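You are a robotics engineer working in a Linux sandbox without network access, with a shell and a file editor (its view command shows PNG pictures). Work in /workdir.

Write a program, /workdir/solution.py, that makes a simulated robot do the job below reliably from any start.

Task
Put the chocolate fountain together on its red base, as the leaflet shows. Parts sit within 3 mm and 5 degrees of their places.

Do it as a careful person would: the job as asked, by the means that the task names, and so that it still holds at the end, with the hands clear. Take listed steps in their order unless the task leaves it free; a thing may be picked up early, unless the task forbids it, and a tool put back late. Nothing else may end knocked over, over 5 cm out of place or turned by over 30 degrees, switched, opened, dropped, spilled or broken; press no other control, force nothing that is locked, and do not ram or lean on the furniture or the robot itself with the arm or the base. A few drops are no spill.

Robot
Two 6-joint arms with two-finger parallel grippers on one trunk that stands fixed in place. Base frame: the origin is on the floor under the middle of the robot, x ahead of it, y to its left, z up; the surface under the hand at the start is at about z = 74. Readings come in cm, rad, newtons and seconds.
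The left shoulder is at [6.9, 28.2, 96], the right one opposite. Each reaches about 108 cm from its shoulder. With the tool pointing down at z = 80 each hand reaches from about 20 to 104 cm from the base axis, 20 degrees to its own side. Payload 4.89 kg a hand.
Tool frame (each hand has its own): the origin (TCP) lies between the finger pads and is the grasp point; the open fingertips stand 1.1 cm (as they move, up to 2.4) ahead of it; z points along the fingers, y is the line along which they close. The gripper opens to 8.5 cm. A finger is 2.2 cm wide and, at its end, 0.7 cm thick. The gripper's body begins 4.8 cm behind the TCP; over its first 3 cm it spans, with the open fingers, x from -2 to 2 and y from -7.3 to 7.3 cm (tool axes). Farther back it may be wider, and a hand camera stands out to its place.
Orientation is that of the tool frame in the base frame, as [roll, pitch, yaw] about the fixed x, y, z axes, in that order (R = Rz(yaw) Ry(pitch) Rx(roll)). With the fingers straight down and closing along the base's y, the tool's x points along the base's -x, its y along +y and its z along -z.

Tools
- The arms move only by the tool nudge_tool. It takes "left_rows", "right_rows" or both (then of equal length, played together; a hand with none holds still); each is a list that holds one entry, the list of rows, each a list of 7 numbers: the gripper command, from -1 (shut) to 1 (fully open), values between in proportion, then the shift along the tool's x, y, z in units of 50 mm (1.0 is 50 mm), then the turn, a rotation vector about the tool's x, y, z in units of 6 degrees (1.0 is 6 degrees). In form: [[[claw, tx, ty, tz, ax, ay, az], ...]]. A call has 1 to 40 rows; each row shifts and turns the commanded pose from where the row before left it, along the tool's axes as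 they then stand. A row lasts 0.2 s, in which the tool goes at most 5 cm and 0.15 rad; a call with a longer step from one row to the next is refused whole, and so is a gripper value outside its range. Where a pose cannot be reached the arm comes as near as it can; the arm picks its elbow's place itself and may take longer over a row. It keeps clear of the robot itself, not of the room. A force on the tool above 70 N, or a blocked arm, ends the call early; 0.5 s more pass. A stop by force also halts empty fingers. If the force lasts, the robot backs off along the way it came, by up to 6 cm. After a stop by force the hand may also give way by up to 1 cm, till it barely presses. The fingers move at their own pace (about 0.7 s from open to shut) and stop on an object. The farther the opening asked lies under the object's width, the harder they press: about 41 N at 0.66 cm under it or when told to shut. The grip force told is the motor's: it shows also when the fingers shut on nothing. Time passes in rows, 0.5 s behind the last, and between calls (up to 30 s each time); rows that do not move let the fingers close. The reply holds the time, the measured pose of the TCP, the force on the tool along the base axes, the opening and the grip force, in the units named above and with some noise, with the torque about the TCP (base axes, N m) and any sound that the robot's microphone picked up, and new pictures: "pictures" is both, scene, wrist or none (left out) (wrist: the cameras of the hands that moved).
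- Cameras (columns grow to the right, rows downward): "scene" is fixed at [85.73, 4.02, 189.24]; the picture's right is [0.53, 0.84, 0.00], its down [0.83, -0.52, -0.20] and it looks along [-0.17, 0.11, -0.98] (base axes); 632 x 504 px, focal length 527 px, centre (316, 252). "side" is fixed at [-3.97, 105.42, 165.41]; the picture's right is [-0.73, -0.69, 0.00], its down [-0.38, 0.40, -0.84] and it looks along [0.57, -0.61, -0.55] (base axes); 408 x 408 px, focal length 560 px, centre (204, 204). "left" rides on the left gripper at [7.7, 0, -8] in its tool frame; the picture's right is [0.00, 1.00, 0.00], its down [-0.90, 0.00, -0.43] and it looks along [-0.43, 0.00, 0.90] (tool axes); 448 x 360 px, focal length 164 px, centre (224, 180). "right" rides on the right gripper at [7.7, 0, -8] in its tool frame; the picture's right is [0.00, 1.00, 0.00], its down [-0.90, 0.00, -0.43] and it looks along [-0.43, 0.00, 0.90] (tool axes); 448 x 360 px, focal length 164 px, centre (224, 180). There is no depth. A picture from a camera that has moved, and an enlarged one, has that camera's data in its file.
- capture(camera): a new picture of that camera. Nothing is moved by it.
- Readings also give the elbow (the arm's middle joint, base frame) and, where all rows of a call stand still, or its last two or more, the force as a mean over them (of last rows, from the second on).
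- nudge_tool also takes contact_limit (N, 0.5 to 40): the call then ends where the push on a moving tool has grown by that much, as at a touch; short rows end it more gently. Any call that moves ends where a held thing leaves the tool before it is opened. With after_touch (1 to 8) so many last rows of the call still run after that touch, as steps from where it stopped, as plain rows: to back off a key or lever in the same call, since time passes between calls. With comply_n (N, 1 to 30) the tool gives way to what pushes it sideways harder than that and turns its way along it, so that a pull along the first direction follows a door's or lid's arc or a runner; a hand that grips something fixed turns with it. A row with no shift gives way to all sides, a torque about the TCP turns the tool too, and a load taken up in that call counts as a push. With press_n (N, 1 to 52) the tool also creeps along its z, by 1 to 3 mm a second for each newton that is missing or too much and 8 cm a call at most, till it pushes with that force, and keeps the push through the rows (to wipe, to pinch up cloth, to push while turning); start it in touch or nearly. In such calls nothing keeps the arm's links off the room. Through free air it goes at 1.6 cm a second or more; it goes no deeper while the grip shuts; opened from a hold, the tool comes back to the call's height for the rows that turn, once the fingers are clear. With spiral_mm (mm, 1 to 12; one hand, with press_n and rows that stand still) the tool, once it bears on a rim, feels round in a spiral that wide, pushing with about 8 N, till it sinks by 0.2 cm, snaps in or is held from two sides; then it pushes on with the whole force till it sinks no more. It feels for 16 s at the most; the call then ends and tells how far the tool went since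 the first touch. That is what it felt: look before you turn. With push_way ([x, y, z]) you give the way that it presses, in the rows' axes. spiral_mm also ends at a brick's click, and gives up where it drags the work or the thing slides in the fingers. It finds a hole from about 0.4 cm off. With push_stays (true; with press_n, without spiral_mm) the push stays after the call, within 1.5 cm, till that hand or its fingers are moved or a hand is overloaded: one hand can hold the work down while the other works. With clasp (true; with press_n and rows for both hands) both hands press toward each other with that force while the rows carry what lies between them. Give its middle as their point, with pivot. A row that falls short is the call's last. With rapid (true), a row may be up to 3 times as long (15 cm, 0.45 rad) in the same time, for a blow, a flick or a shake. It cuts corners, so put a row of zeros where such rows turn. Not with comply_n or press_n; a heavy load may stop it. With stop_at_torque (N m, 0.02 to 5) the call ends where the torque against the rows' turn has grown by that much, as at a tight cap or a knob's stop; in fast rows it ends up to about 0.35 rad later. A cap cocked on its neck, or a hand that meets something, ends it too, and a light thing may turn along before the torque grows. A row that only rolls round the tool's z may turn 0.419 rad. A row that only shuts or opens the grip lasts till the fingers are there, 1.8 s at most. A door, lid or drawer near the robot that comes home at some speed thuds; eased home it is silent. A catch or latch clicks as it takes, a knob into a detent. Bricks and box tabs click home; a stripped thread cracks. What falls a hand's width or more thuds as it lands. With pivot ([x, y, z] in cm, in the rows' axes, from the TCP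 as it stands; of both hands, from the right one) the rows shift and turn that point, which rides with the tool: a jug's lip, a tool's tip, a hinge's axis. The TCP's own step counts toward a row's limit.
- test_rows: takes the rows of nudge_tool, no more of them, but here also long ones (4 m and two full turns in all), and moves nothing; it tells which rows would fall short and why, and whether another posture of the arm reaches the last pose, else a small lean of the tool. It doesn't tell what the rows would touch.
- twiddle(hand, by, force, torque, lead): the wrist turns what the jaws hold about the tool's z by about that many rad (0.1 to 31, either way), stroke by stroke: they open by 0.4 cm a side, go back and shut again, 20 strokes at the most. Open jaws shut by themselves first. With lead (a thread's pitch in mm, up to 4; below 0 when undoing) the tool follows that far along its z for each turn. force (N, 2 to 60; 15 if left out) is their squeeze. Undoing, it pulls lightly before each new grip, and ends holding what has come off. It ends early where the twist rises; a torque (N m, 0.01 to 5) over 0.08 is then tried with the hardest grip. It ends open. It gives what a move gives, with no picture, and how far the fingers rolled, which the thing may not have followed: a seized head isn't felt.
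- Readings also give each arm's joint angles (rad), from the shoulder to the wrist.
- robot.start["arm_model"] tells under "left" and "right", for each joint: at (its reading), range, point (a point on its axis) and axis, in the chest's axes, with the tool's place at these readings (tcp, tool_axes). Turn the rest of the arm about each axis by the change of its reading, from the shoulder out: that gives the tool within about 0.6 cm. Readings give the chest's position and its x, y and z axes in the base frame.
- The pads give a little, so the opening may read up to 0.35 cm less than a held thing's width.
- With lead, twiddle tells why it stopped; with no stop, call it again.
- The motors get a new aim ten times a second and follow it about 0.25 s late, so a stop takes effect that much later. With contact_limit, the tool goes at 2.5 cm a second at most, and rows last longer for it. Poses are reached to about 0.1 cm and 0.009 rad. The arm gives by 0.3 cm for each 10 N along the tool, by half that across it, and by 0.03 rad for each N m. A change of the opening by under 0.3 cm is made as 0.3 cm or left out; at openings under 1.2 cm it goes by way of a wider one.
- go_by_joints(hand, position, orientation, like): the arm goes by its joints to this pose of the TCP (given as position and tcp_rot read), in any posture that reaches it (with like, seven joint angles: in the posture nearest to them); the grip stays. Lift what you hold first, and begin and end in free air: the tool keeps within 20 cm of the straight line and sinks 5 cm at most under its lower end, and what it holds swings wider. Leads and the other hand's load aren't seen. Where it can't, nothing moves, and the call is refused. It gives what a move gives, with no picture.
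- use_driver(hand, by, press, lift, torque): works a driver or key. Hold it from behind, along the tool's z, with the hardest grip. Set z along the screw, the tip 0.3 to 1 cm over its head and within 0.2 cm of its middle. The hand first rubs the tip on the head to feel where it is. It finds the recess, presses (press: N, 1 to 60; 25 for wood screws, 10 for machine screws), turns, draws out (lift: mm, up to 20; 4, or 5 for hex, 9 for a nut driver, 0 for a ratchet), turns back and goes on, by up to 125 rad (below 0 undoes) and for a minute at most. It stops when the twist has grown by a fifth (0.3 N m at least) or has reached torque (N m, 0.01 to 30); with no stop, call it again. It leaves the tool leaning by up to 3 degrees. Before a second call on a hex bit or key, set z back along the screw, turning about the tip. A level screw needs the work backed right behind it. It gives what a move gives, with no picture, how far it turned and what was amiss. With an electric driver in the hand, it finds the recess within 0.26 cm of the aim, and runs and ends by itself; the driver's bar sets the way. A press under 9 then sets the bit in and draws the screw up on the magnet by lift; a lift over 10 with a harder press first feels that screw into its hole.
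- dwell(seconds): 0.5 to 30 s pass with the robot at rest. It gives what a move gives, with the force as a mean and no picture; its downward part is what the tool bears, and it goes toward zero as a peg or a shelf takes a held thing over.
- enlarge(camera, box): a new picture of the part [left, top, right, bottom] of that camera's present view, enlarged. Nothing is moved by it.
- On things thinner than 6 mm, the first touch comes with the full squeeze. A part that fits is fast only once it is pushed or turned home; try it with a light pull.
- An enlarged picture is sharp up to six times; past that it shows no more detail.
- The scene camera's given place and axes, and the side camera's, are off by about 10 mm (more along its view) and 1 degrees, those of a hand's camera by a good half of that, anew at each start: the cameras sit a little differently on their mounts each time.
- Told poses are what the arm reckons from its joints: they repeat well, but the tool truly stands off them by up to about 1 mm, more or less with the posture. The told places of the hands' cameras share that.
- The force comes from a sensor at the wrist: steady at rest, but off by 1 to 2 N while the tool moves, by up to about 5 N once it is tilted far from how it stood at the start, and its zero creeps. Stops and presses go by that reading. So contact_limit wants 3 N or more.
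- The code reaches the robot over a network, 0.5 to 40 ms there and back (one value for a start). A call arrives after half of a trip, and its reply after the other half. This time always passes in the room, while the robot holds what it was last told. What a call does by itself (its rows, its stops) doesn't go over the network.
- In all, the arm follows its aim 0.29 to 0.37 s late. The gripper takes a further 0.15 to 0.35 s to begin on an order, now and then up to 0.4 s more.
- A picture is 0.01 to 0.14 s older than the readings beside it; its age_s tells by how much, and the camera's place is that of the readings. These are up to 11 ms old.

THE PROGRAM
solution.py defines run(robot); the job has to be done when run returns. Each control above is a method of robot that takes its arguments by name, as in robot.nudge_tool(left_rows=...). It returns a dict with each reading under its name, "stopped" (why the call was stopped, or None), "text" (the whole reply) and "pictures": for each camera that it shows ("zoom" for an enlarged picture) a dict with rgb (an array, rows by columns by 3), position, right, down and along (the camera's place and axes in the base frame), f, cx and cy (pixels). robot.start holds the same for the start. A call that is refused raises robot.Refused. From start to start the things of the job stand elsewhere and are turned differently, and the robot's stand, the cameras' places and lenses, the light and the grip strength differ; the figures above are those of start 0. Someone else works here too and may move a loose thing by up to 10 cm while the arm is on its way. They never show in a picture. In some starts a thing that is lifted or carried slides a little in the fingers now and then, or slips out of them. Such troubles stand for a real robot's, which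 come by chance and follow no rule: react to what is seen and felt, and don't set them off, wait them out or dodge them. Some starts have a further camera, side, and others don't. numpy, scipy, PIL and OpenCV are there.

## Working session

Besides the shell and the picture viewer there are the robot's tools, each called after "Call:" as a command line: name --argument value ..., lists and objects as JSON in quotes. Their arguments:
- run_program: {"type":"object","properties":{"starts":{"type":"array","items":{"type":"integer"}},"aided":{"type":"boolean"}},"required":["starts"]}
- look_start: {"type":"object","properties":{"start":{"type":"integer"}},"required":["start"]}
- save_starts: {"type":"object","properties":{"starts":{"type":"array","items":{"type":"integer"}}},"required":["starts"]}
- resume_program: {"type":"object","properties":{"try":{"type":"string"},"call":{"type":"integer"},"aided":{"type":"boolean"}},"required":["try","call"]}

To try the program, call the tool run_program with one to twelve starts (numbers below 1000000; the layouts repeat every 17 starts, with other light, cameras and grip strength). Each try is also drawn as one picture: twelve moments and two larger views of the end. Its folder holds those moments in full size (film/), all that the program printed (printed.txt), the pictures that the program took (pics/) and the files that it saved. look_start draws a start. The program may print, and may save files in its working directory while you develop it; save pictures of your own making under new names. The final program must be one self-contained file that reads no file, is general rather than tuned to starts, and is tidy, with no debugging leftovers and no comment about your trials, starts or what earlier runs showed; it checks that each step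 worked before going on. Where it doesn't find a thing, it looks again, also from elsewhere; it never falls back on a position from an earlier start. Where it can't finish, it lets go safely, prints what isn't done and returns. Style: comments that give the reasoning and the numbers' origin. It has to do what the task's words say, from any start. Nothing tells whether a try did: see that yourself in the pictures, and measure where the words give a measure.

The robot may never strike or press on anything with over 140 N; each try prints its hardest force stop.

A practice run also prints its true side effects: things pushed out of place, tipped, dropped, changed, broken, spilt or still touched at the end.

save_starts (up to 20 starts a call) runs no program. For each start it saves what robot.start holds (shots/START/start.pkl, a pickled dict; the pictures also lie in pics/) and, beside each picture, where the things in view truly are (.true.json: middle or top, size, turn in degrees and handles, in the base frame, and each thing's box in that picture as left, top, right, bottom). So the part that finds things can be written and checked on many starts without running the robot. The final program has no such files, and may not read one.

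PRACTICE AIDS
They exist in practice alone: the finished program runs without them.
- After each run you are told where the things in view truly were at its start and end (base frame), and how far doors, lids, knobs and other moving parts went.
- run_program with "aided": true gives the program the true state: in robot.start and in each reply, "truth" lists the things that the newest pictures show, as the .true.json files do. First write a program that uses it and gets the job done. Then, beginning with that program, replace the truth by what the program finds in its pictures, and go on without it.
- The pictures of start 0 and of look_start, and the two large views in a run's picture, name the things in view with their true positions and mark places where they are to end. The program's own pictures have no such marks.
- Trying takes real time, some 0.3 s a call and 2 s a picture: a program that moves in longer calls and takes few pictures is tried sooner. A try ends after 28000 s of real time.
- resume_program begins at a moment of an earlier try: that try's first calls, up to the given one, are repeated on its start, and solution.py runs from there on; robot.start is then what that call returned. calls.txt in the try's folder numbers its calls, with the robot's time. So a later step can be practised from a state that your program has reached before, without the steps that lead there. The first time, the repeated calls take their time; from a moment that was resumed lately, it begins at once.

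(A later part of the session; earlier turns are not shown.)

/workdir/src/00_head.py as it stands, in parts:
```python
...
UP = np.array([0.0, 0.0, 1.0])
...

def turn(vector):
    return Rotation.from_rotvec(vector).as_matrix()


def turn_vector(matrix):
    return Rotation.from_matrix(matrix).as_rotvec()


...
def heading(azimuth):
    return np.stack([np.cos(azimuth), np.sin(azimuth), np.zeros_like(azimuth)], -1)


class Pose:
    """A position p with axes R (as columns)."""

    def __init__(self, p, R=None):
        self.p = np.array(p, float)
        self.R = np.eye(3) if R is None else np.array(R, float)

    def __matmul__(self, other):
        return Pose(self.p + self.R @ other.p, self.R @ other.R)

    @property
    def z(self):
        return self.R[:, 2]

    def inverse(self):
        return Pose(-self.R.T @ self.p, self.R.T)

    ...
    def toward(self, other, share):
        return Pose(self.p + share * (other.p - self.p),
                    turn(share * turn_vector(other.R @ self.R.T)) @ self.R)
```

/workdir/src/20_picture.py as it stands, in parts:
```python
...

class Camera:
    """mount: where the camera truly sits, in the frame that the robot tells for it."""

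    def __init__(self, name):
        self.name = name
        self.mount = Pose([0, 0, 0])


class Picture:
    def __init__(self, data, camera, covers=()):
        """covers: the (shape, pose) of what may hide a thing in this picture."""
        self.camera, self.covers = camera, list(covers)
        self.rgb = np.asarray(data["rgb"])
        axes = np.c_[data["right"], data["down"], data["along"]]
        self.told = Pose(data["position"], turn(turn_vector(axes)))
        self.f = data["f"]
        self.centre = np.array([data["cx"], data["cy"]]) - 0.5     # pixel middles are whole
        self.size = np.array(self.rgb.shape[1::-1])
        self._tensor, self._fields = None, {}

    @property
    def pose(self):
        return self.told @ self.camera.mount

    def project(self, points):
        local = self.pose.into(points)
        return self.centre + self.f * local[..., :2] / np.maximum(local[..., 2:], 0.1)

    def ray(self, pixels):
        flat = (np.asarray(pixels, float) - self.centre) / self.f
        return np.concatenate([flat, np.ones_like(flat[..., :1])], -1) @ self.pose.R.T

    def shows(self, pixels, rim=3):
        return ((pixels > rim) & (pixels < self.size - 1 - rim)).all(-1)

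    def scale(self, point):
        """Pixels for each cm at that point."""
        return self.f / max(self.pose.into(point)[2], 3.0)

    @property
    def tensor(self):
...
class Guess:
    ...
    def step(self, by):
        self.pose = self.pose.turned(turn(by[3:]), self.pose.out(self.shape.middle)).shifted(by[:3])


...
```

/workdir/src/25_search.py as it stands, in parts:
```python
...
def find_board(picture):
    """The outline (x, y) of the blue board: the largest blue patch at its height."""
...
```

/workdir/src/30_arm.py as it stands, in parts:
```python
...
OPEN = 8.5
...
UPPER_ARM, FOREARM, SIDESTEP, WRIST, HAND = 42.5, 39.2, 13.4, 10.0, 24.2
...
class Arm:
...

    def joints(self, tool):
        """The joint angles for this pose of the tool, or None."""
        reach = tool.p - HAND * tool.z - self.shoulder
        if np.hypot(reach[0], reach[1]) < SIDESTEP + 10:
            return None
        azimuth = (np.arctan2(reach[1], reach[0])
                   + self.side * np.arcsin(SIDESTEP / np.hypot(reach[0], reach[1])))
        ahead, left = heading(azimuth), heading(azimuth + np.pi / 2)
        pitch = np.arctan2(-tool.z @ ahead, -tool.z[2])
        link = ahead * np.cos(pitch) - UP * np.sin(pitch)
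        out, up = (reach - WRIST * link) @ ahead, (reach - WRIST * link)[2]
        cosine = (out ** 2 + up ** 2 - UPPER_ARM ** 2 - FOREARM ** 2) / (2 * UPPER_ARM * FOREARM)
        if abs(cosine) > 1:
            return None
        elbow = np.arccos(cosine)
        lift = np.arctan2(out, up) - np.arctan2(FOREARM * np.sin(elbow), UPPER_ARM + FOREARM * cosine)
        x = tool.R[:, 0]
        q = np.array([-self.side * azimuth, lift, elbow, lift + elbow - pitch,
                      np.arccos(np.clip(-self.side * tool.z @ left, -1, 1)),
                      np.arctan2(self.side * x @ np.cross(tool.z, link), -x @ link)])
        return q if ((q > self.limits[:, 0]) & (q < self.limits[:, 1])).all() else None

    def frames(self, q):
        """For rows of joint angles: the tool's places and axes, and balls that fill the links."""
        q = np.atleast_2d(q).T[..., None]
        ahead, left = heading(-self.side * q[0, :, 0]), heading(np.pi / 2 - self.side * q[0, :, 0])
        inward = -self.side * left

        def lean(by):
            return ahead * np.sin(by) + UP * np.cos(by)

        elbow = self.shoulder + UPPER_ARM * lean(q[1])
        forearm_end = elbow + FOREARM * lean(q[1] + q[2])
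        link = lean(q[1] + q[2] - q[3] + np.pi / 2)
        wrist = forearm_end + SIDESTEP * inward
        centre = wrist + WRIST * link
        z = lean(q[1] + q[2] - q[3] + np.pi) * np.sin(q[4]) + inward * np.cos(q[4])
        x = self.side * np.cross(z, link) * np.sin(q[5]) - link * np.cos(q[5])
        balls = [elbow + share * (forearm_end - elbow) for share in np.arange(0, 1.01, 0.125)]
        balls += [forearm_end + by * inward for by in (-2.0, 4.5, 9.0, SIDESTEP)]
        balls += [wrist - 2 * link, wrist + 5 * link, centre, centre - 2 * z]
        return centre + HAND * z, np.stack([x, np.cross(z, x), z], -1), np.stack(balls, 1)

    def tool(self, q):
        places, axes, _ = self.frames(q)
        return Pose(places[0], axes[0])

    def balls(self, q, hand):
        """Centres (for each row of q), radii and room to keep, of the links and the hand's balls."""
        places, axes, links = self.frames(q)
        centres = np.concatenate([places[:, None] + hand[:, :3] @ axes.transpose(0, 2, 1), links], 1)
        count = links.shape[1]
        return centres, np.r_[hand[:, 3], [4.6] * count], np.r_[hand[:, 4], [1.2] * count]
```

```bash
cd /workdir && cat dev/lib.py dev/sheet.py dev/mov.py dev/t_search.py dev/t_hand.py dev/ex2.py; ls pics shots/0 shots/0/pics runs/003_start0 runs/004_start0
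```

```text
import glob,os
_here=os.path.dirname(os.path.abspath(__file__))
for _f in sorted(glob.glob(_here+'/../src/[0-9]*.py')): exec(compile(open(_f).read(),_f,'exec'))
import pickle,time,json
from sheet import sheet
def draw(pic,items,im=None,spacing=5.,k=1):
    im=pic.rgb.copy() if im is None else im
    if k!=1 and im.shape[0]==pic.rgb.shape[0]: im=cv2.resize(im,None,fx=k,fy=k,interpolation=cv2.INTER_CUBIC)
    for sh,po in items:
        _,u,n=pic.edges(sh,po,spacing,others=[i for i in items])
        if not len(u): continue
        w,wo=pic.nearest_edges(u,n,2)
        for p,ok in zip(u,(wo>.3)&(np.abs(w)<1.25)): cv2.circle(im,tuple((((p+.5)*k-.5)*16).astype(int)),14,(0,255,0) if ok else (255,0,255),-1,cv2.LINE_AA,4)
    return im
NAMES={'fountain base':'base','fountain basin':'basin','spiral auger':'auger','fountain column':'column','large fountain tier':'large tier','medium fountain tier':'medium tier','small fountain tier':'small tier','fountain crown':'crown','fountain leaflet':'leaflet','blue fountain board':'board'}
def truth(i):
    th={}
    for f in glob.glob(f'{_here}/../shots/{i}/pics/*.true.json'):
        for t in json.load(open(f))['things']: th[NAMES[t['name']]]=t
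    return th
import cv2,numpy as np
def sheet(ims,fn,cols=4,size=(448,360),labels=None):
    rows=(len(ims)+cols-1)//cols
    W=np.zeros((rows*size[1],cols*size[0],3),np.uint8)
    for j,im in enumerate(ims):
        s=min(size[0]/im.shape[1],size[1]/im.shape[0])
        if s!=1: im=cv2.resize(im,None,fx=s,fy=s,interpolation=cv2.INTER_AREA if s<1 else cv2.INTER_CUBIC)
        im=np.ascontiguousarray(im[:size[1],:size[0]])
        if labels: cv2.putText(im,str(labels[j]),(3,14),0,.5,(255,0,255),1,cv2.LINE_AA)
        y,x=size[1]*(j//cols),size[0]*(j%cols)
        W[y:y+im.shape[0],x:x+im.shape[1]]=im
    cv2.imwrite(fn,W[...,::-1])
import pickle,time
SIDE={'left':1,'right':-1}
def rpy(r): return Rot.from_euler('xyz',r).as_matrix()
class Bot:
    def __init__(s,robot):
        s.r=robot;s.st=dict(robot.start);s.grip={'left':1.,'right':1.};s.shots=[]
    def upd(s,r):
        s.st.update(r);return r
    def pose(s,h): return np.array(s.st[h+'_position']),rpy(s.st[h+'_tcp_rot'])
    def rows(s,h,p,R,step=4.,turn=.12):
        p0,R0=s.pose(h);rv=Rot.from_matrix(R0.T@R).as_rotvec()
        n=max(1,int(np.ceil(max(np.linalg.norm(p-p0)/step,np.linalg.norm(rv)/turn))))
        out=[];Rk=R0
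        for k in range(n):
            out.append([s.grip[h],*(Rk.T@(p-p0)/n/5),*(rv/n/np.radians(6))]);Rk=Rk@rotv(rv/n)
        return [[float(x) for x in r] for r in out]
    def move(s,h,p,R,step=4.,turn=.12,**kw):
        p=np.array(p,float);rows=s.rows(h,p,R,step,turn)
        for i in range(0,len(rows),40):
            r=s.upd(s.r.nudge_tool(**{h+'_rows':[rows[i:i+40]]},pictures='none',**kw))
            if r['stopped']: break
        p1,R1=s.pose(h)
        print(h,'move',p.round(2),'err',(p1-p).round(2),Rot.from_matrix(R1@R.T).as_rotvec().round(4),r['stopped'],'t',r['t'],'F',r[h+'_wrist_force'])
        return r
    def setgrip(s,h,w):
        s.grip[h]=w/8.5*2-1
        r=s.upd(s.r.nudge_tool(**{h+'_rows':[[[s.grip[h],0,0,0,0,0,0]]]},pictures='none'))
        print(h,'grip',w,r[h+'_opening'],r[h+'_gripper_force'],r[h+'_wrist_force'],r['t'])
        return r
    def keep(s,cam,z,tag):
        z=dict(z);z['cam']=cam;z['tag']=tag;z['pose']={h:s.pose(h) for h in SIDE};z['open']={h:s.st[h+'_opening'] for h in SIDE};s.shots.append(z);return z
    def cap(s,cam,tag=''):
        r=s.r.capture(camera=cam);s.last=s.keep(cam,r['pictures'][cam],tag);return s.last
    def zoom(s,cam,c,pts,tag=''):
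        uv=proj(np.array(pts),c);H,W=c['rgb'].shape[:2]
        lo=np.clip(uv.min(0)-4,0,[W,H]);hi=np.clip(uv.max(0)+4,0,[W,H])
        if (hi-lo).min()<10: return None
        r=s.r.enlarge(camera=cam,box=[int(lo[0]),int(lo[1]),int(hi[0]),int(hi[1])])
        return s.keep(cam,r['pictures']['zoom'],tag)
    def save(s): pickle.dump(s.shots,open('shots.pkl','wb'))
def proj(p,c):
    d=p-c['position'];z=d@c['along']
    return np.stack([c['cx']+c['f']*(d@c['right'])/z,c['cy']+c['f']*(d@c['down'])/z],-1)
def hull(t):
    a=np.linspace(0,6.28,12);r=t['size'][0]/2+.7;h=t['size'][2]/2+.5
    return np.array([np.array(t['centre'])+[r*np.cos(x),r*np.sin(x),e] for x in a for e in(-h,h)])
from lib import *
import sys
T=make_things();ims=[]
for i in range(17):
    st=pickle.load(open(f'../shots/{i}/start.pkl','rb'));tr=truth(i)
    p=Picture(st['pictures']['scene'],Camera('scene'))
    bp,bs=find_board(p);t=time.time();lp,ls=find_leaflet(p,T['leaflet'].shape)
    print('--',i,'board',bp.p.round(0),bs.round(1),'leaf',lp.p.round(1),turn_vector(lp.R)[2].round(2),round(ls,2),tr.get('leaflet',{}).get('centre'),round(time.time()-t,1))
    im=p.rgb.copy()
    cv2.polylines(im,[p.project(lp.out(T['leaflet'].shape.face(np.array([-1,1,1,-1]),np.array([0,0,1,1])))).astype(np.int32)],True,(255,0,0))
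    floor=lambda xy: np.where((np.abs(bp.into(np.c_[xy,xy[:,0]*0])[:,:2])<bs+1).all(1),BOARD,TABLE)
    g=np.stack(np.meshgrid(np.arange(30,110,.6),np.arange(-70,75,.6)),-1).reshape(-1,2)
    out=''
    for n in ['base','basin','large tier','medium tier','small tier','crown','column','auger']:
        t=time.time();r=sweep(p,T[n],g,floor);dt=time.time()-t
        d=[np.linalg.norm((po.out(T[n].shape.middle)-tr[n]['centre'])[:2]) for _,po in r]
        k=int(np.argmin(d));ok=d[k]<4
        out+=f"{n[:3]}:{k if ok else 'X'} {r[k][0] if ok else 0:.2f}/{r[1 if ok and k==0 else 0][0]:.2f} {dt:.1f}s | "
        for j,(s_,po) in enumerate(r[:1]):
            im=draw(p,[(T[n].shape.rough,po)],im,4)
    print(out);ims.append(im)
sheet(ims[:9],'../pics/a.png',3,(632,504));sheet(ims[9:],'../pics/b.png',3,(632,504))
from lib import *
S=pickle.load(open('../runs/004_start0/shots.pkl','rb'))
st=pickle.load(open('../shots/0/start.pkl','rb'))
M,P=pickle.load(open('cal1.pkl','rb'))
cams={c:Camera(c) for c in M}
for c in M: cams[c].mount=Pose(*M[c])
arms={h:Arm(h,st) for h in('left','right')}
ims=[]
for s in S:
    if s['tag']=='full' and s['cam']!='scene':continue
    p=Picture(s,cams[s['cam']]);im=p.rgb.copy()
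    im=(np.sqrt(im/255.)*255).astype(np.uint8)
    g=np.stack(np.meshgrid(np.arange(p.size[0]),np.arange(p.size[1])),-1).reshape(-1,2)
    X=p.pose.p+p.ray(g)*300;hid=np.zeros(len(X),bool)
    for h,a in arms.items():
        q=a.joints(Pose(*s['pose'][h]));c,r,_=a.balls(q,hand_balls(s['open'][h]))
        assert np.abs(a.tool(q).R-s['pose'][h][1]).max()<1e-6
        hid|=np.concatenate([Balls(c[0],r).hides(x,p.pose.p) for x in np.array_split(X,10)])
    m=hid.reshape(p.size[::-1]).astype(np.uint8)
    im[cv2.morphologyEx(m,cv2.MORPH_GRADIENT,np.ones((2,2)))>0]=(255,0,0);ims.append(im)
sheet(ims,'../pics/a.png')
def run(robot):
    b=Bot(robot);h='right'
    def raw(rows,**kw):
        p0,R0=b.pose(h);t0=b.st['t']
        r=b.upd(robot.nudge_tool(right_rows=[rows],pictures='none',**kw));p1,R1=b.pose(h)
        cmd=np.array(rows)[:,1:].sum(0)
        print('cmd',(cmd[:3]*5).round(3),(cmd[3:]*np.radians(6)).round(4),'got',(R0.T@(p1-p0)).round(3),Rot.from_matrix(R0.T@R1).as_rotvec().round(3),'dt',round(r['t']-t0,2),r['stopped'])
    b.move('left',[40,55,110],tool(0,0))
    b.move(h,[66,5,102],tool(0,0))
    Z=[1.,0,0,0,0,0,0]
    raw([Z]);raw([Z])
    for ax in (1,2):
        for d in (.02,.02,.02,.02,-.02,-.02,-.02,-.05,-.05,.1,-.1,.3,-.3):
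            r=list(Z);r[ax]=d/5;raw([r])
    for d in (.003,.003,.003,-.003,-.003,-.003,-.01,.01):
        r=list(Z);r[5]=d/np.radians(6);raw([r])
    for d in (3,3,-3,-3):
        raw([[1.,0,0,d/25,0,0,0]]*5)
    raw([[1.,0,0,.1,0,0,0]]*6,contact_limit=4)
    raw([[1.,0,0,.02,0,0,0]]*6,contact_limit=4)
    print(b.st['text'])
    b.move(h,[55,-8,100],tool(0,0))
    for w in (8.5,5.2,3.0,1.4):
        b.setgrip(h,w);b.cap(h,'open')
    b.setgrip(h,6.5)
    b.move('left',[55,24,104],tool(-np.pi/2,1.15,np.pi) if 0 else tool(-np.pi/2,.7))
    c=b.cap('left','full');p,R=b.pose(h)
    pts=[p+[x,y,z] for x in(-11,7) for y in(-8,8) for z in(-3,18)]
    b.zoom('left',c,pts,'hand')
    for cam in('side','scene'):
        c=b.cap(cam,'full');b.zoom(cam,c,pts,'hand')
    b.move(h,[55,-8,100],tool(1.2,0))
    for cam in('left','side'):
        c=b.cap(cam,'full');b.zoom(cam,c,pts,'hand')
    b.save()
pics:
a.png
b.png
c.png
leaf.png
scenes0.png
scenes1.png
scenes2.png
zd.png
zs.png

runs/003_start0:
calls.txt
film
film.png
pics
printed.txt
shots.pkl
solution.py

runs/004_start0:
calls.txt
film
film.png
pics
printed.txt
shots.pkl
solution.py

shots/0:
pics
start.pkl

shots/0/pics:
000_left.json
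000_left.png
000_left.true.json
000_right.json
000_right.png
000_right.true.json
000_scene.json
000_scene.png
000_scene.true.json
000_side.json
000_side.png
000_side.true.json
```

View /workdir/pics/a.png

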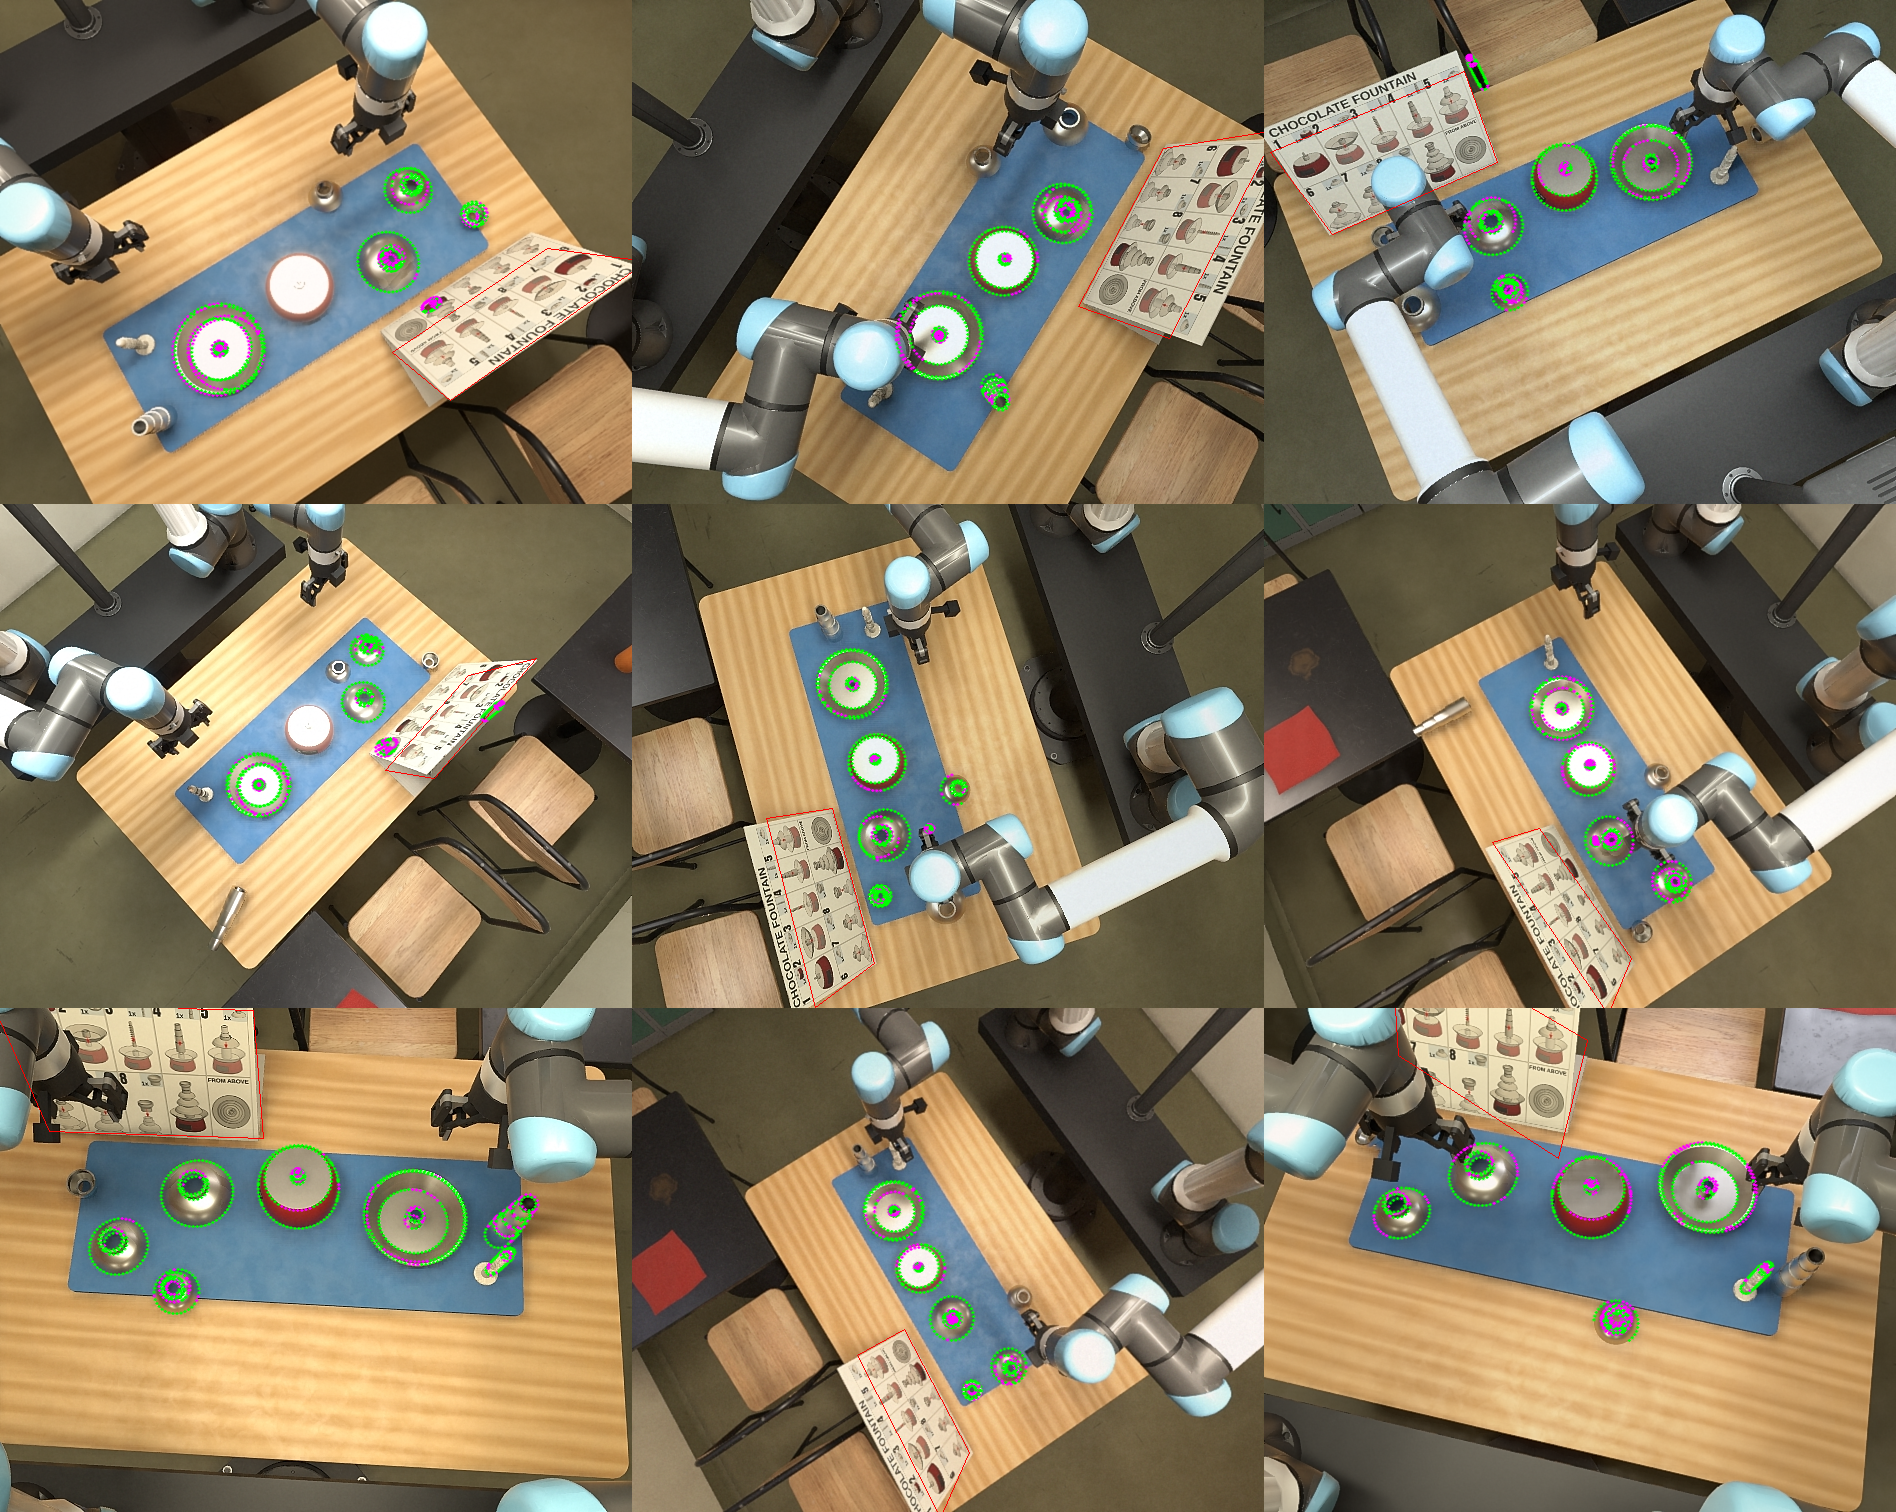

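View /workdir/start0/pics/000_scene.png

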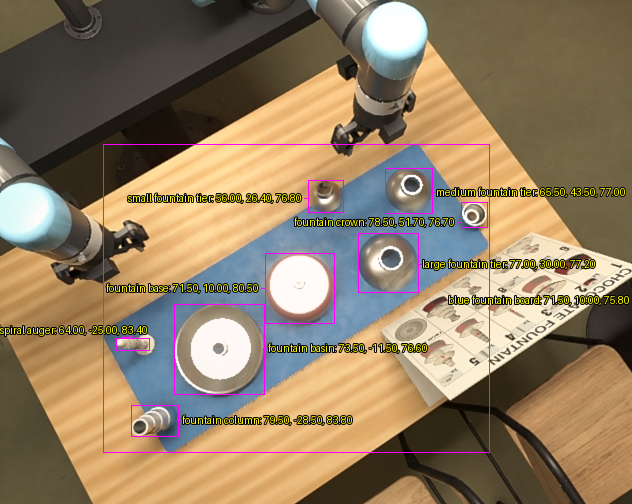

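```bash
cd /workdir && cat runs/004_start0/printed.txt | cut -c1-260; python3 -c "
import json;print(json.dumps(json.load(open('shots/11/pics/000_scene.true.json')))[:2500])"
```

```text
left move [ 40.  55. 110.] err [-0.03  0.02 -0.03] [-0.0036 -0.002   0.0036] None t 2.3 F [-0.3, 0.0, -0.5]
right move [ 66.   5. 102.] err [0.02 0.05 0.01] [-0.0036  0.002  -0.0006] None t 4.2 F [0.1, -0.8, 0.0]
cmd [0. 0. 0.] [0. 0. 0.] got [ 0.03 -0.04 -0.02] [-0.004 -0.002 -0.   ] dt 0.8 None
cmd [0. 0. 0.] [0. 0. 0.] got [0. 0. 0.] [0. 0. 0.] dt 0.9 None
cmd [0.02 0.   0.  ] [0. 0. 0.] got [0. 0. 0.] [0. 0. 0.] dt 0.9 None
cmd [0.02 0.   0.  ] [0. 0. 0.] got [0. 0. 0.] [0. 0. 0.] dt 0.8 None
cmd [0.02 0.   0.  ] [0. 0. 0.] got [0. 0. 0.] [0. 0. 0.] dt 0.9 None
cmd [0.02 0.   0.  ] [0. 0. 0.] got [0. 0. 0.] [0. 0. 0.] dt 0.9 None
cmd [-0.02  0.    0.  ] [0. 0. 0.] got [0. 0. 0.] [0. 0. 0.] dt 0.8 None
cmd [-0.02  0.    0.  ] [0. 0. 0.] got [0. 0. 0.] [0. 0. 0.] dt 0.9 None
cmd [-0.02  0.    0.  ] [0. 0. 0.] got [0. 0. 0.] [0. 0. 0.] dt 0.9 None
cmd [-0.05  0.    0.  ] [0. 0. 0.] got [0. 0. 0.] [0. 0. 0.] dt 0.8 None
cmd [-0.05  0.    0.  ] [0. 0. 0.] got [-0.12  0.01  0.03] [0. 0. 0.] dt 0.9 None
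cmd [0.1 0.  0. ] [0. 0. 0.] got [ 0.13 -0.01 -0.03] [0. 0. 0.] dt 0.9 None
cmd [-0.1  0.   0. ] [0. 0. 0.] got [-0.14 -0.01  0.01] [0. 0. 0.] dt 0.8 None
cmd [0.3 0.  0. ] [0. 0. 0.] got [ 0.32 -0.03  0.02] [0. 0. 0.] dt 0.9 None
cmd [-0.3  0.   0. ] [0. 0. 0.] got [-0.33  0.01  0.02] [0. 0. 0.] dt 0.8 None
cmd [0.   0.02 0.  ] [0. 0. 0.] got [ 0.04 -0.   -0.02] [0. 0. 0.] dt 0.9 None
cmd [0.   0.02 0.  ] [0. 0. 0.] got [-0.01  0.    0.  ] [0. 0. 0.] dt 0.9 None
cmd [0.   0.02 0.  ] [0. 0. 0.] got [0. 0. 0.] [0. 0. 0.] dt 0.8 None
cmd [0.   0.02 0.  ] [0. 0. 0.] got [ 0.03  0.14 -0.02] [0. 0. 0.] dt 0.9 None
cmd [ 0.   -0.02  0.  ] [0. 0. 0.] got [-0.01 -0.02 -0.02] [0. 0. 0.] dt 0.8 None
cmd [ 0.   -0.02  0.  ] [0. 0. 0.] got [ 0.   -0.    0.01] [0. 0. 0.] dt 0.9 None
cmd [ 0.   -0.02  0.  ] [0. 0. 0.] got [ 0.    0.01 -0.01] [0. 0. 0.] dt 0.9 None
cmd [ 0.   -0.05  0.  ] [0. 0. 0.] got [-0.03 -0.16  0.01] [0. 0. 0.] dt 0.8 None
cmd [ 0.   -0.05  0.  ] [0. 0. 0.] got [ 0.   -0.    0.01] [0. 0. 0.] dt 0.9 None
cmd [0.  0.1 0. ] [0. 0. 0.] got [0.   0.01 0.  ] [0. 0. 0.] dt 0.9 None
cmd [ 0.  -0.1  0. ] [0. 0. 0.] got [-0.   -0.01 -0.  ] [0. 0. 0.] dt 0.8 None
cmd [0.  0.3 0. ] [0. 0. 0.] got [0.05 0.27 0.  ] [0. 0. 0.] dt 0.9 None
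cmd [ 0.  -0.3  0. ] [0. 0. 0.] got [-0.04 -0.28 -0.  ] [0. 0. 0.] dt 0.9 None
cmd [0. 0. 0.] [0.    0.003 0.   ] got [-0.   -0.01 -0.  ] [0. 0. 0.] dt 0.8 None
cmd [0. 0. 0.] [0.    0.003 0.   ] got [0.   0.01 0.  ] [0. 0. 0.] dt 0.9 None
cmd [0. 0. 0.] [0.    0.003 0.   ] got [-0.02  0.01 -0.01] [0.002 0.008 0.   ] dt 0.9 None
cmd [0. 0. 0.] [ 0.    -0.003  0.   ] got [ 0.01 -0.   -0.02] [0. 0. 0.] dt 0.8 None
cmd [0. 0. 0.] [ 0.    -0.003  0.   ] got [-0.    0.    0.01] [0. 0. 0.] dt 0.9 None
cmd [0. 0. 0.] [ 0.    -0.003  0.   ] got [ 0.02 -0.01  0.04] [-0.001 -0.008 -0.   ] dt 0.9 None
cmd [0. 0. 0.] [ 0.   -0.01  0.  ] got [-0.01 -0.01  0.  ] [ 0.005 -0.007  0.   ] dt 0.8 None
cmd [0. 0. 0.] [0.   0.01 0.  ] got [ 0.01  0.01 -0.  ] [-0.005  0.007 -0.   ] dt 0.9 None
cmd [0. 0. 3.] [0. 0. 0.] got [-0.03  -0.009  3.01 ] [0. 0. 0.] dt 1.6 None
cmd [0. 0. 3.] [0. 0. 0.] got [-0.01   0.011  2.99 ] [0. 0. 0.] dt 1.7 None
cmd [ 0.  0. -3.] [0. 0. 0.] got [ 0.02  -0.011 -3.03 ] [0. 0. 0.] dt 1.7 None
cmd [ 0.  0. -3.] [0. 0. 0.] got [-0.03  -0.021 -2.96 ] [0. 0. 0.] dt 1.6 None
cmd [0. 0. 3.] [0. 0. 0.] got [-0.01   0.031  2.98 ] [0. 0. 0.] dt 1.9 None
cmd [0.  0.  0.6] [0. 0. 0.] got [ 0.09 -0.01  0.57] [0. 0. 0.] dt 1.9 None
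t: 45.7
left_position: [40.0, 55.0, 110.0]
left_tcp_rot: [3.141, -0.002, -3.138]
left_wrist_force: [0.2, -0.1, -1.0]
left_ft_torque: [0.02, 0.03, -0.01]
left_opening: 8.51
left_gripper_force: 0.1
left_joint angles: [-0.742, -0.368, 0.0, 1.976, 1.606, 1.571, -0.738]
left_elbow: [-4.8, 31.2, 135.71]
right_position: [66.06, 4.93, 98.44]
right_tcp_rot: [3.142, 0.0, 3.141]
right_wrist_force: [-0.4, 0.3, -0.1]
right_ft_torque: [-0.05, -0.04, 0.01]
right_opening: 8.51
right_gripper_force: 0.1
right_joint angles: [0.487, 0.67, 0.0, 1.072, 1.742, 1.571, 0.487]
right_elbow: [28.99, -29.0, 129.3]
right joints allow a turn about the tool's z of: [2.443, -3.491]
chest position: [0.03, -0.01, 95.99]
chest axes: [[1.0, 0.0, 0.0], [0.0, 1.0, 0.0], [0.0, 0.0, 1.0]]
right move [ 55.  -8. 100.] err [-0.04 -0.09 -0.06] [ 0.0016 -0.002  -0.0006] None t 47.3 F [-0.4, 0.0, -0.2]
right grip 8.5 8.51 0.1 [-0.5, -0.3, -0.3] 48.2
right grip 5.2 5.24 0.0 [-0.7, -0.3, -0.4] 49.5
right grip 3.0 3.0 0.0 [-0.7, -0.1, -0.3] 50.8
right grip 1.4 1.4 0.1 [-0.5, -0.3, -0.3] 52.1
right grip 6.5 6.55 0.0 [-0.5, -0.2, 0.0] 53.8
left move [ 55.  24. 104.] err [-0.15 -0.1   0.07] [ 0.006  -0.0012 -0.0038] None t 57.4 F [0.2, 1.7, -1.6]
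right move [ 55.  -8. 100.] err [0.01 0.   0.02] [ 0.0024  0.0008 -0.0014] None t 60.5 F [0.0, -0.4, 0.0]
{"time_s": 0.0, "things": [{"name": "fountain base", "centre": [70.8, 12.7, 80.5], "size": [15.2, 15.2, 11.0], "yaw": -173.0, "tilt": 0, "foot_top_z": [75.0, 86.0], "box": [271, 182, 346, 259]}, {"name": "fountain basin", "centre": [68.5, -6.5, 76.6], "size": [18.4, 18.4, 3.2], "yaw": -90.0, "tilt": 0, "foot_top_z": [75.0, 78.2], "box": [358, 187, 452, 277]}, {"name": "spiral auger", "centre": [59.0, -20.0, 83.4], "size": [2.1, 2.1, 15.6], "yaw": -90.0, "tilt": 0, "foot_top_z": [75.6, 91.2], "box": [470, 255, 503, 284]}, {"name": "fountain column", "centre": [96.5, -7.5, 76.2], "size": [4.9, 4.9, 17.6], "yaw": 72.0, "tilt": 94, "foot_top_z": [72.6, 79.8], "box": [391, 72, 414, 152]}, {"name": "large fountain tier", "centre": [72.0, 35.0, 77.2], "size": [13.6, 13.6, 4.5], "yaw": -90.0, "tilt": 0, "foot_top_z": [75.0, 79.5], "box": [166, 188, 233, 250]}, {"name": "medium fountain tier", "centre": [60.5, 48.5, 77.0], "size": [10.8, 10.8, 4.1], "yaw": -90.0, "tilt": 0, "foot_top_z": [75.0, 79.1], "box": [101, 248, 156, 300]}, {"name": "small fountain tier", "centre": [55.0, 26.1, 76.8], "size": [8.2, 8.2, 3.7], "yaw": -108.0, "tilt": 0, "foot_top_z": [75.0, 78.7], "box": [219, 280, 261, 321]}, {"name": "fountain crown", "centre": [75.3, 53.0, 76.7], "size": [5.4, 5.4, 3.5], "yaw": 51.0, "tilt": 0, "foot_top_z": [75.0, 78.5], "box": [93, 184, 122, 212]}, {"name": "blue fountain board", "centre": [66.5, 15.0, 75.8], "size": [84.0, 30.0, 3.6], "yaw": -90.0, "tilt": 0, "foot_top_z": [74.0, 77.6], "box": [81, 176, 511, 319]}, {"name": "fountain leaflet", "centre": [93.0, 44.0, 87.3], "size": [42.0, 19.3, 26.5], "yaw": -90.0, "tilt": 0, "foot_top_z": [74.0, 100.5], "box": [8,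 24, 262, 169]}]}
```

```bash
cd /workdir && python3 - <<'E'
import pickle,json,numpy as np
st=pickle.load(open('shots/0/start.pkl','rb'))
print(st['arm_model']['left']['range']); print({k:v for k,v in st['pictures']['left'].items() if k!='rgb'})
print([k for k in st])
import glob
for f in sorted(glob.glob('runs/004_start0/pics/*.json'))[:12]: print(f,open(f).read()[:420].replace('\n',''))
E
cat runs/004_start0/calls.txt | tail -12 | cut -c1-200
```

```text
[[-2.96706, 2.96706], [-1.65806, 1.95477], [0.0, 0.0], [0.03491, 2.86234], [-1.15192, 4.76475], [-2.96706, 2.96706], [-3.05433, 3.05433]]
{'position': array([ 51.72,  32.21, 115.7 ]), 'right': array([-4.3e-03,  1.0e+00,  6.0e-04]), 'down': array([0.9034, 0.0037, 0.4288]), 'along': array([ 0.4288,  0.0023, -0.9034]), 'f': 164.3, 'cx': 224.0, 'cy': 180.0, 'age_s': 0.122}
['stopped', 'text', 't', 'left_position', 'left_tcp_rot', 'left_wrist_force', 'left_ft_torque', 'left_opening', 'left_gripper_force', 'left_joint angles', 'left_elbow', 'right_position', 'right_tcp_rot', 'right_wrist_force', 'right_ft_torque', 'right_opening', 'right_gripper_force', 'right_joint angles', 'right_elbow', 'chest position', 'chest axes', 'pictures', 'arm_model']
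runs/004_start0/pics/000_left.json {"position": [51.72, 32.21, 115.7], "right": [-0.0043, 1.0, 0.0006], "down": [0.9034, 0.0037, 0.4288], "along": [0.4288, 0.0023, -0.9034], "f": 164.3, "cx": 224.0, "cy": 180.0, "age_s": 0.122}
runs/004_start0/pics/000_right.json {"position": [46.14, -15.59, 111.18], "right": [-0.0016, 1.0, 0.0004], "down": [0.9027, 0.0013, 0.4302], "along": [0.4302, 0.0011, -0.9027], "f": 164.3, "cx": 224.0, "cy": 180.0, "age_s": 0.094}
runs/004_start0/pics/000_scene.json {"position": [85.73, 4.02, 189.24], "right": [0.5347, 0.845, 0.0], "down": [0.8273, -0.5235, -0.2039], "along": [-0.1723, 0.109, -0.979], "f": 526.7, "cx": 316.0, "cy": 252.0, "age_s": 0.116}
runs/004_start0/pics/000_side.json {"position": [-3.97, 105.42, 165.41], "right": [-0.727, -0.6866, 0.0], "down": [-0.3752, 0.3973, -0.8375], "along": [0.575, -0.6089, -0.5465], "f": 560.5, "cx": 204.0, "cy": 204.0, "age_s": 0.117}
runs/004_start0/pics/055_right.json {"position": [47.31, -8.04, 107.94], "right": [-0.0015, 1.0, 0.0005], "down": [0.9029, 0.0012, 0.4299], "along": [0.4299, 0.0011, -0.9029], "f": 164.3, "cx": 224.0, "cy": 180.0, "age_s": 0.119}
runs/004_start0/pics/058_right.json {"position": [47.31, -8.04, 107.94], "right": [-0.0015, 1.0, 0.0006], "down": [0.9029, 0.0012, 0.4299], "along": [0.4299, 0.0011, -0.9029], "f": 164.3, "cx": 224.0, "cy": 180.0, "age_s": 0.118}
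runs/004_start0/pics/060_right.json {"position": [47.31, -8.04, 107.94], "right": [-0.0015, 1.0, 0.0006], "down": [0.9029, 0.0011, 0.4299], "along": [0.4299, 0.0011, -0.9029], "f": 164.3, "cx": 224.0, "cy": 180.0, "age_s": 0.116}
runs/004_start0/pics/062_right.json {"position": [47.31, -8.04, 107.94], "right": [-0.0015, 1.0, 0.0006], "down": [0.9029, 0.0011, 0.4299], "along": [0.4299, 0.0011, -0.9029], "f": 164.3, "cx": 224.0, "cy": 180.0, "age_s": 0.114}
runs/004_start0/pics/066_left.json {"position": [54.81, 35.02, 105.2], "right": [1.0, -0.0027, 0.0005], "down": [-0.0016, -0.4181, 0.9084], "along": [-0.0023, -0.9083, -0.4182], "f": 164.3, "cx": 224.0, "cy": 180.0, "age_s": 0.118}
runs/004_start0/pics/067_zoom.json {"position": [54.81, 35.03, 105.2], "right": [1.0, -0.0025, 0.0006], "down": [-0.0016, -0.4179, 0.9084], "along": [-0.0021, -0.9084, -0.4179], "f": 431.6, "cx": 252.9, "cy": -76.2, "age_s": 0.115}
runs/004_start0/pics/068_side.json {"position": [-3.97, 105.42, 165.41], "right": [-0.727, -0.6866, 0.0], "down": [-0.3752, 0.3973, -0.8375], "along": [0.575, -0.6089, -0.5465], "f": 560.5, "cx": 204.0, "cy": 204.0, "age_s": 0.106}
runs/004_start0/pics/069_zoom.json {"position": [-3.97, 105.42, 165.41], "right": [-0.727, -0.6866, 0.0], "down": [-0.3752, 0.3973, -0.8375], "along": [0.575, -0.6089, -0.5465], "f": 1732.4, "cx": -222.5, "cy": 432.7, "age_s": 0.103}
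55 57.4 s nudge_tool
56 57.5 s capture
57 57.5 s enlarge
58 57.5 s capture
59 57.6 s enlarge
60 57.6 s capture
61 57.6 s enlarge
62 60.5 s nudge_tool
63 60.6 s capture
64 60.6 s enlarge
65 60.6 s capture
66 60.7 s enlarge
```

```bash
cd /workdir && python3 - <<'E'
import re
s=open('src/00_head.py').read()
s=s.replace('''    """A position p with axes R (as columns)."""
''','''    """A position p with axes R (as columns), or a stack of them."""
''')
s=s.replace("return Pose(self.p + self.R @ other.p, self.R @ other.R)","return Pose(self.p + (self.R @ other.p[..., None])[..., 0], self.R @ other.R)\n\n    def __getitem__(self, index):\n        return Pose(self.p[index], self.R[index])")
s=s.replace("return self.R[:, 2]","return self.R[..., 2]")
s=s.replace('''def turn(vector):''','''def dot(a, b):
    return (a * b).sum(-1)


def turn(vector):''')
s=s.replace('''                    turn(share * turn_vector(other.R @ self.R.T)) @ self.R)
''','''                    turn(share * turn_vector(other.R @ self.R.T)) @ self.R)

    def gap(self, other):
        """How far (cm) and by what angle the other pose is off."""
        return np.linalg.norm(other.p - self.p), np.linalg.norm(turn_vector(other.R @ self.R.T))
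''')
open('src/00_head.py','w').write(s)

s=open('src/30_arm.py').read()
a=s.index("    def joints(self, tool):");b=s.index("    def frames(self, q):")
s=s[:a]+'''    def joints(self, tool):
        """The joint angles for poses of the tool, and how far they stay from their limits."""
        reach = tool.p - HAND * tool.z - self.shoulder
        far = np.maximum(np.hypot(reach[..., 0], reach[..., 1]), SIDESTEP)
        azimuth = np.arctan2(reach[..., 1], reach[..., 0]) + self.side * np.arcsin(SIDESTEP / far)
        ahead, left = heading(azimuth), heading(azimuth + np.pi / 2)
        pitch = np.arctan2(-dot(tool.z, ahead), -tool.z[..., 2])
        link = ahead * np.cos(pitch)[..., None] - UP * np.sin(pitch)[..., None]
        out, up = dot(reach - WRIST * link, ahead), (reach - WRIST * link)[..., 2]
        elbow = np.arccos(np.clip((out ** 2 + up ** 2 - UPPER_ARM ** 2 - FOREARM ** 2)
                                  / (2 * UPPER_ARM * FOREARM), -1, 1))
        lift = np.arctan2(out, up) - np.arctan2(FOREARM * np.sin(elbow),
                                                UPPER_ARM + FOREARM * np.cos(elbow))
        x = tool.R[..., 0]
        q = np.stack([-self.side * azimuth, lift, elbow, lift + elbow - pitch,
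                      np.arccos(np.clip(-self.side * dot(tool.z, left), -1, 1)),
                      np.arctan2(self.side * dot(x, np.cross(tool.z, link)), -dot(x, link))], -1)
        slack = np.minimum(q - self.limits[:, 0], self.limits[:, 1] - q).min(-1)
        return q, np.where(far > SIDESTEP + 10, slack, -1.0)

'''+s[b:]
s=s.replace('''        return centre + HAND * z, np.stack([x, np.cross(z, x), z], -1), np.stack(balls, 1)

    def tool(self, q):
        places, axes, _ = self.frames(q)
        return Pose(places[0], axes[0])
''','''        return Pose(centre + HAND * z, np.stack([x, np.cross(z, x), z], -1)), np.stack(balls, 1)
''')
s=s.replace('''"""For rows of joint angles: the tool's places and axes, and balls that fill the links."""''','''"""For rows of joint angles: the tool's poses, and the centres of balls that fill the links."""''')
s=s.replace('''        places, axes, links = self.frames(q)
        centres = np.concatenate([places[:, None] + hand[:, :3] @ axes.transpose(0, 2, 1), links], 1)
''','''        tool, links = self.frames(q)
        centres = np.concatenate([tool.p[:, None] + hand[:, :3] @ tool.R.transpose(0, 2, 1), links], 1)
''')
open('src/30_arm.py','w').write(s)

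s=open('src/20_picture.py').read()
a=s.index("class Camera:");b=s.index("    @property\n    def pose(self):")
s=s[:a]+'''class Camera:
    """mount: where the camera truly sits, in the frame that the robot tells for it."""

    def __init__(self, robot, name, hand=None):
        self.robot, self.name, self.hand = robot, name, hand
        self.mount = Pose([0, 0, 0])
        self.first = Picture(robot.start["pictures"][name], self)
        self.on_tool = hand and hand.pose.inverse() @ self.first.told

    def view(self, tool=None, covers=()):
        """A picture with the camera's lens and place alone, to work out what it would show."""
        view = copy.copy(self.first)
        view.covers = list(covers)
        if self.hand:
            view.told = (tool or self.hand.pose) @ self.on_tool
        return view

    def picture(self, covers, points=None):
        """A new picture, enlarged on these points; None if they are out of view."""
        if points is None:
            return Picture(self.robot.capture(camera=self.name)["pictures"][self.name], self, covers)
        view = self.view()
        pixels = view.project(points)
        low, high = np.clip([pixels.min(0), pixels.max(0)], 0, view.size)
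        if (high - low).min() < 4:
            return None
        # The box gets the picture's own shape; past six times no more detail shows.
        half = view.size / 2 * np.clip(((high - low) / view.size).max(), 1 / 6, 1)
        middle = np.clip((low + high) / 2, half, view.size - half)
        box = [int(round(edge)) for edge in (*(middle - half), *(middle + half))]
        return Picture(self.robot.enlarge(camera=self.name, box=box)["pictures"]["zoom"], self, covers)


class Picture:
    def __init__(self, data, camera, covers=()):
        """covers: the (shape, pose) of what may hide a thing in this picture."""
        self.camera, self.covers = camera, list(covers)
        self.rgb = np.asarray(data["rgb"])
        axes = np.c_[data["right"], data["down"], data["along"]]
        self.told = Pose(data["position"], turn(turn_vector(axes)))
        self.f = data["f"]
        self.centre = np.array([data["cx"], data["cy"]]) - 0.5     # pixel middles are whole
        self.size = np.array(self.rgb.shape[1::-1])
        self._tensor, self._fields = None, {}

'''+s[b:]
open('src/20_picture.py','w').write(s)
s=open('src/00_head.py').read()
s=s.replace("import cv2\n","import copy\n\nimport cv2\n")
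open('src/00_head.py','w').write(s)
E
cat > src/40_hand.py <<'E'
class Mishap(Exception):
    """A step did not work out; the part is looked for and tried again."""


class Hand(Arm):
    """One arm of the robot.  pose: where the tool is.  aim: where it was last told to be."""

    def __init__(self, robot, name):
        super().__init__(name, robot.start)
        self.robot = robot
        self.read(robot.start)
        self.aim, self.asked = self.pose, OPEN
        self.camera = Camera(robot, name, self)
        self.load, self.held = None, None       # the thing in the fingers, and its pose in the tool
        # Beside the table's front corner the arm hides nothing from the fixed camera.
        self.rest = Pose([30, 62 * self.side, 112], turn(0.7 * self.side * UP) @ np.diag([-1, 1, -1]))

    def read(self, reply):
        def reading(key):
            return np.array(reply[f"{self.name}_{key}"])

        self.pose = Pose(reading("position"), Rotation.from_euler("xyz", reading("tcp_rot")).as_matrix())
        self.q = np.delete(reading("joint angles"), 2)
        self.opening, self.force = float(reading("opening")), reading("wrist_force")

    def follow(self, poses, **options):
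        """Pass through the poses, one row each.  Returns why the robot stopped early, or None."""
        for first in range(0, len(poses), 40):
            rows = []
            for pose in poses[first:first + 40]:
                step, self.aim = self.aim.inverse() @ pose, pose
                rows.append([2 * self.asked / OPEN - 1, *(step.p / 5).tolist(),
                             *(turn_vector(step.R) / np.radians(6)).tolist()])
            reply = self.robot.nudge_tool(**{f"{self.name}_rows": [rows]}, pictures="none", **options)
            self.read(reply)
            if self.load:
                self.load.pose = self.pose @ self.held
            far, askew = self.pose.gap(self.aim)
            if reply["stopped"] or far > 1.5 or askew > 0.1:
                self.aim = self.pose
                return reply["stopped"] or "it fell short"
        return None

    def straight(self, goal, step=2.0, **options):
        """Go in a straight line; two still rows let the arm, which follows 0.3 s late, settle."""
        far, askew = self.aim.gap(goal)
        count = int(max(far / step, askew / 0.07)) + 1
        return self.follow([self.aim.toward(goal, (k + 1) / count) for k in range(count)] + [goal] * 2,
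                           **options)

    def by_joints(self, corners):
        """Go from one set of joint angles to the next, easing in and out."""
        q = np.vstack([np.linspace(a, b, 60) for a, b in zip(corners, corners[1:])])
        tools = self.frames(q)[0]
        shifts = np.linalg.norm(np.diff(tools.p, axis=0), axis=1)
        turns = np.linalg.norm(turn_vector(tools.R[1:] @ tools.R[:-1].transpose(0, 2, 1)), axis=1)
        pace = 0.75 if self.load else 0.9       # of the 5 cm and 0.15 rad that a row may take
        rows = np.r_[0, np.cumsum(np.maximum(shifts / 5, turns / 0.15) / pace + 1e-9)]
        count = int(rows[-1]) + 3
        speeds = np.minimum(np.minimum(np.arange(count) + 1, count - np.arange(count)), 3)
        marks = rows[-1] * np.cumsum(speeds) / speeds.sum()
        tools = self.frames(np.transpose([np.interp(marks, rows, joint) for joint in q.T]))[0]
        # The model and the readings differ by a hair; the first row takes that up.
        return self.follow([tools[k] for k in range(count)] + [tools[-1]] * 2)

    def set_opening(self, opening):
        self.asked = opening
        return self.follow([self.aim])
E
cat > dev/collect.py <<'E'
def run(robot):
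    import time
    hands=[Hand(robot,'left'),Hand(robot,'right')]
    scene=Camera(robot,'scene')
    for h in hands:
        q,s=h.joints(h.rest);q0,_=h.joints(h.aim)
        print(h.name,q0-h.q,s,h.by_joints([q0,q]),h.pose.gap(h.rest))
    p=scene.picture([])
    W,H=p.size
    b,_=find_board(p)
    for i in range(4):
        for j in range(4):
            box=[i*W//4,j*H//4,(i+1)*W//4,(j+1)*H//4]
            g=np.stack(np.meshgrid(np.linspace(box[0],box[2],8),np.linspace(box[1],box[3],8)),-1).reshape(-1,2)
            r=p.ray(g);X=p.pose.p+r*(78-p.pose.p[2])/r[:,2:]
            if ((X[:,0]>b.p[0]-35)&(X[:,0]<b.p[0]+40)&(np.abs(X[:,1]-b.p[1])<66)).any():
                robot.enlarge(camera='scene',box=[int(x) for x in box])
    for h in hands: print('q',h.name,list(h.q))
E
cat > build.sh <<'E'
#!/bin/sh
cd /workdir
python3 - "$@" <<'P'
import glob,sys
parts=[open(f).read().strip('\n') for f in sorted(glob.glob('src/[0-9]*.py'))+sys.argv[1:]]
open('solution.py','w').write('\n\n\n'.join(parts)+'\n')
P
python3 -m py_compile solution.py && rm -rf __pycache__ && wc -l solution.py
E
chmod +x build.sh; ./build.sh dev/collect.py
```

```text
877 solution.py
```

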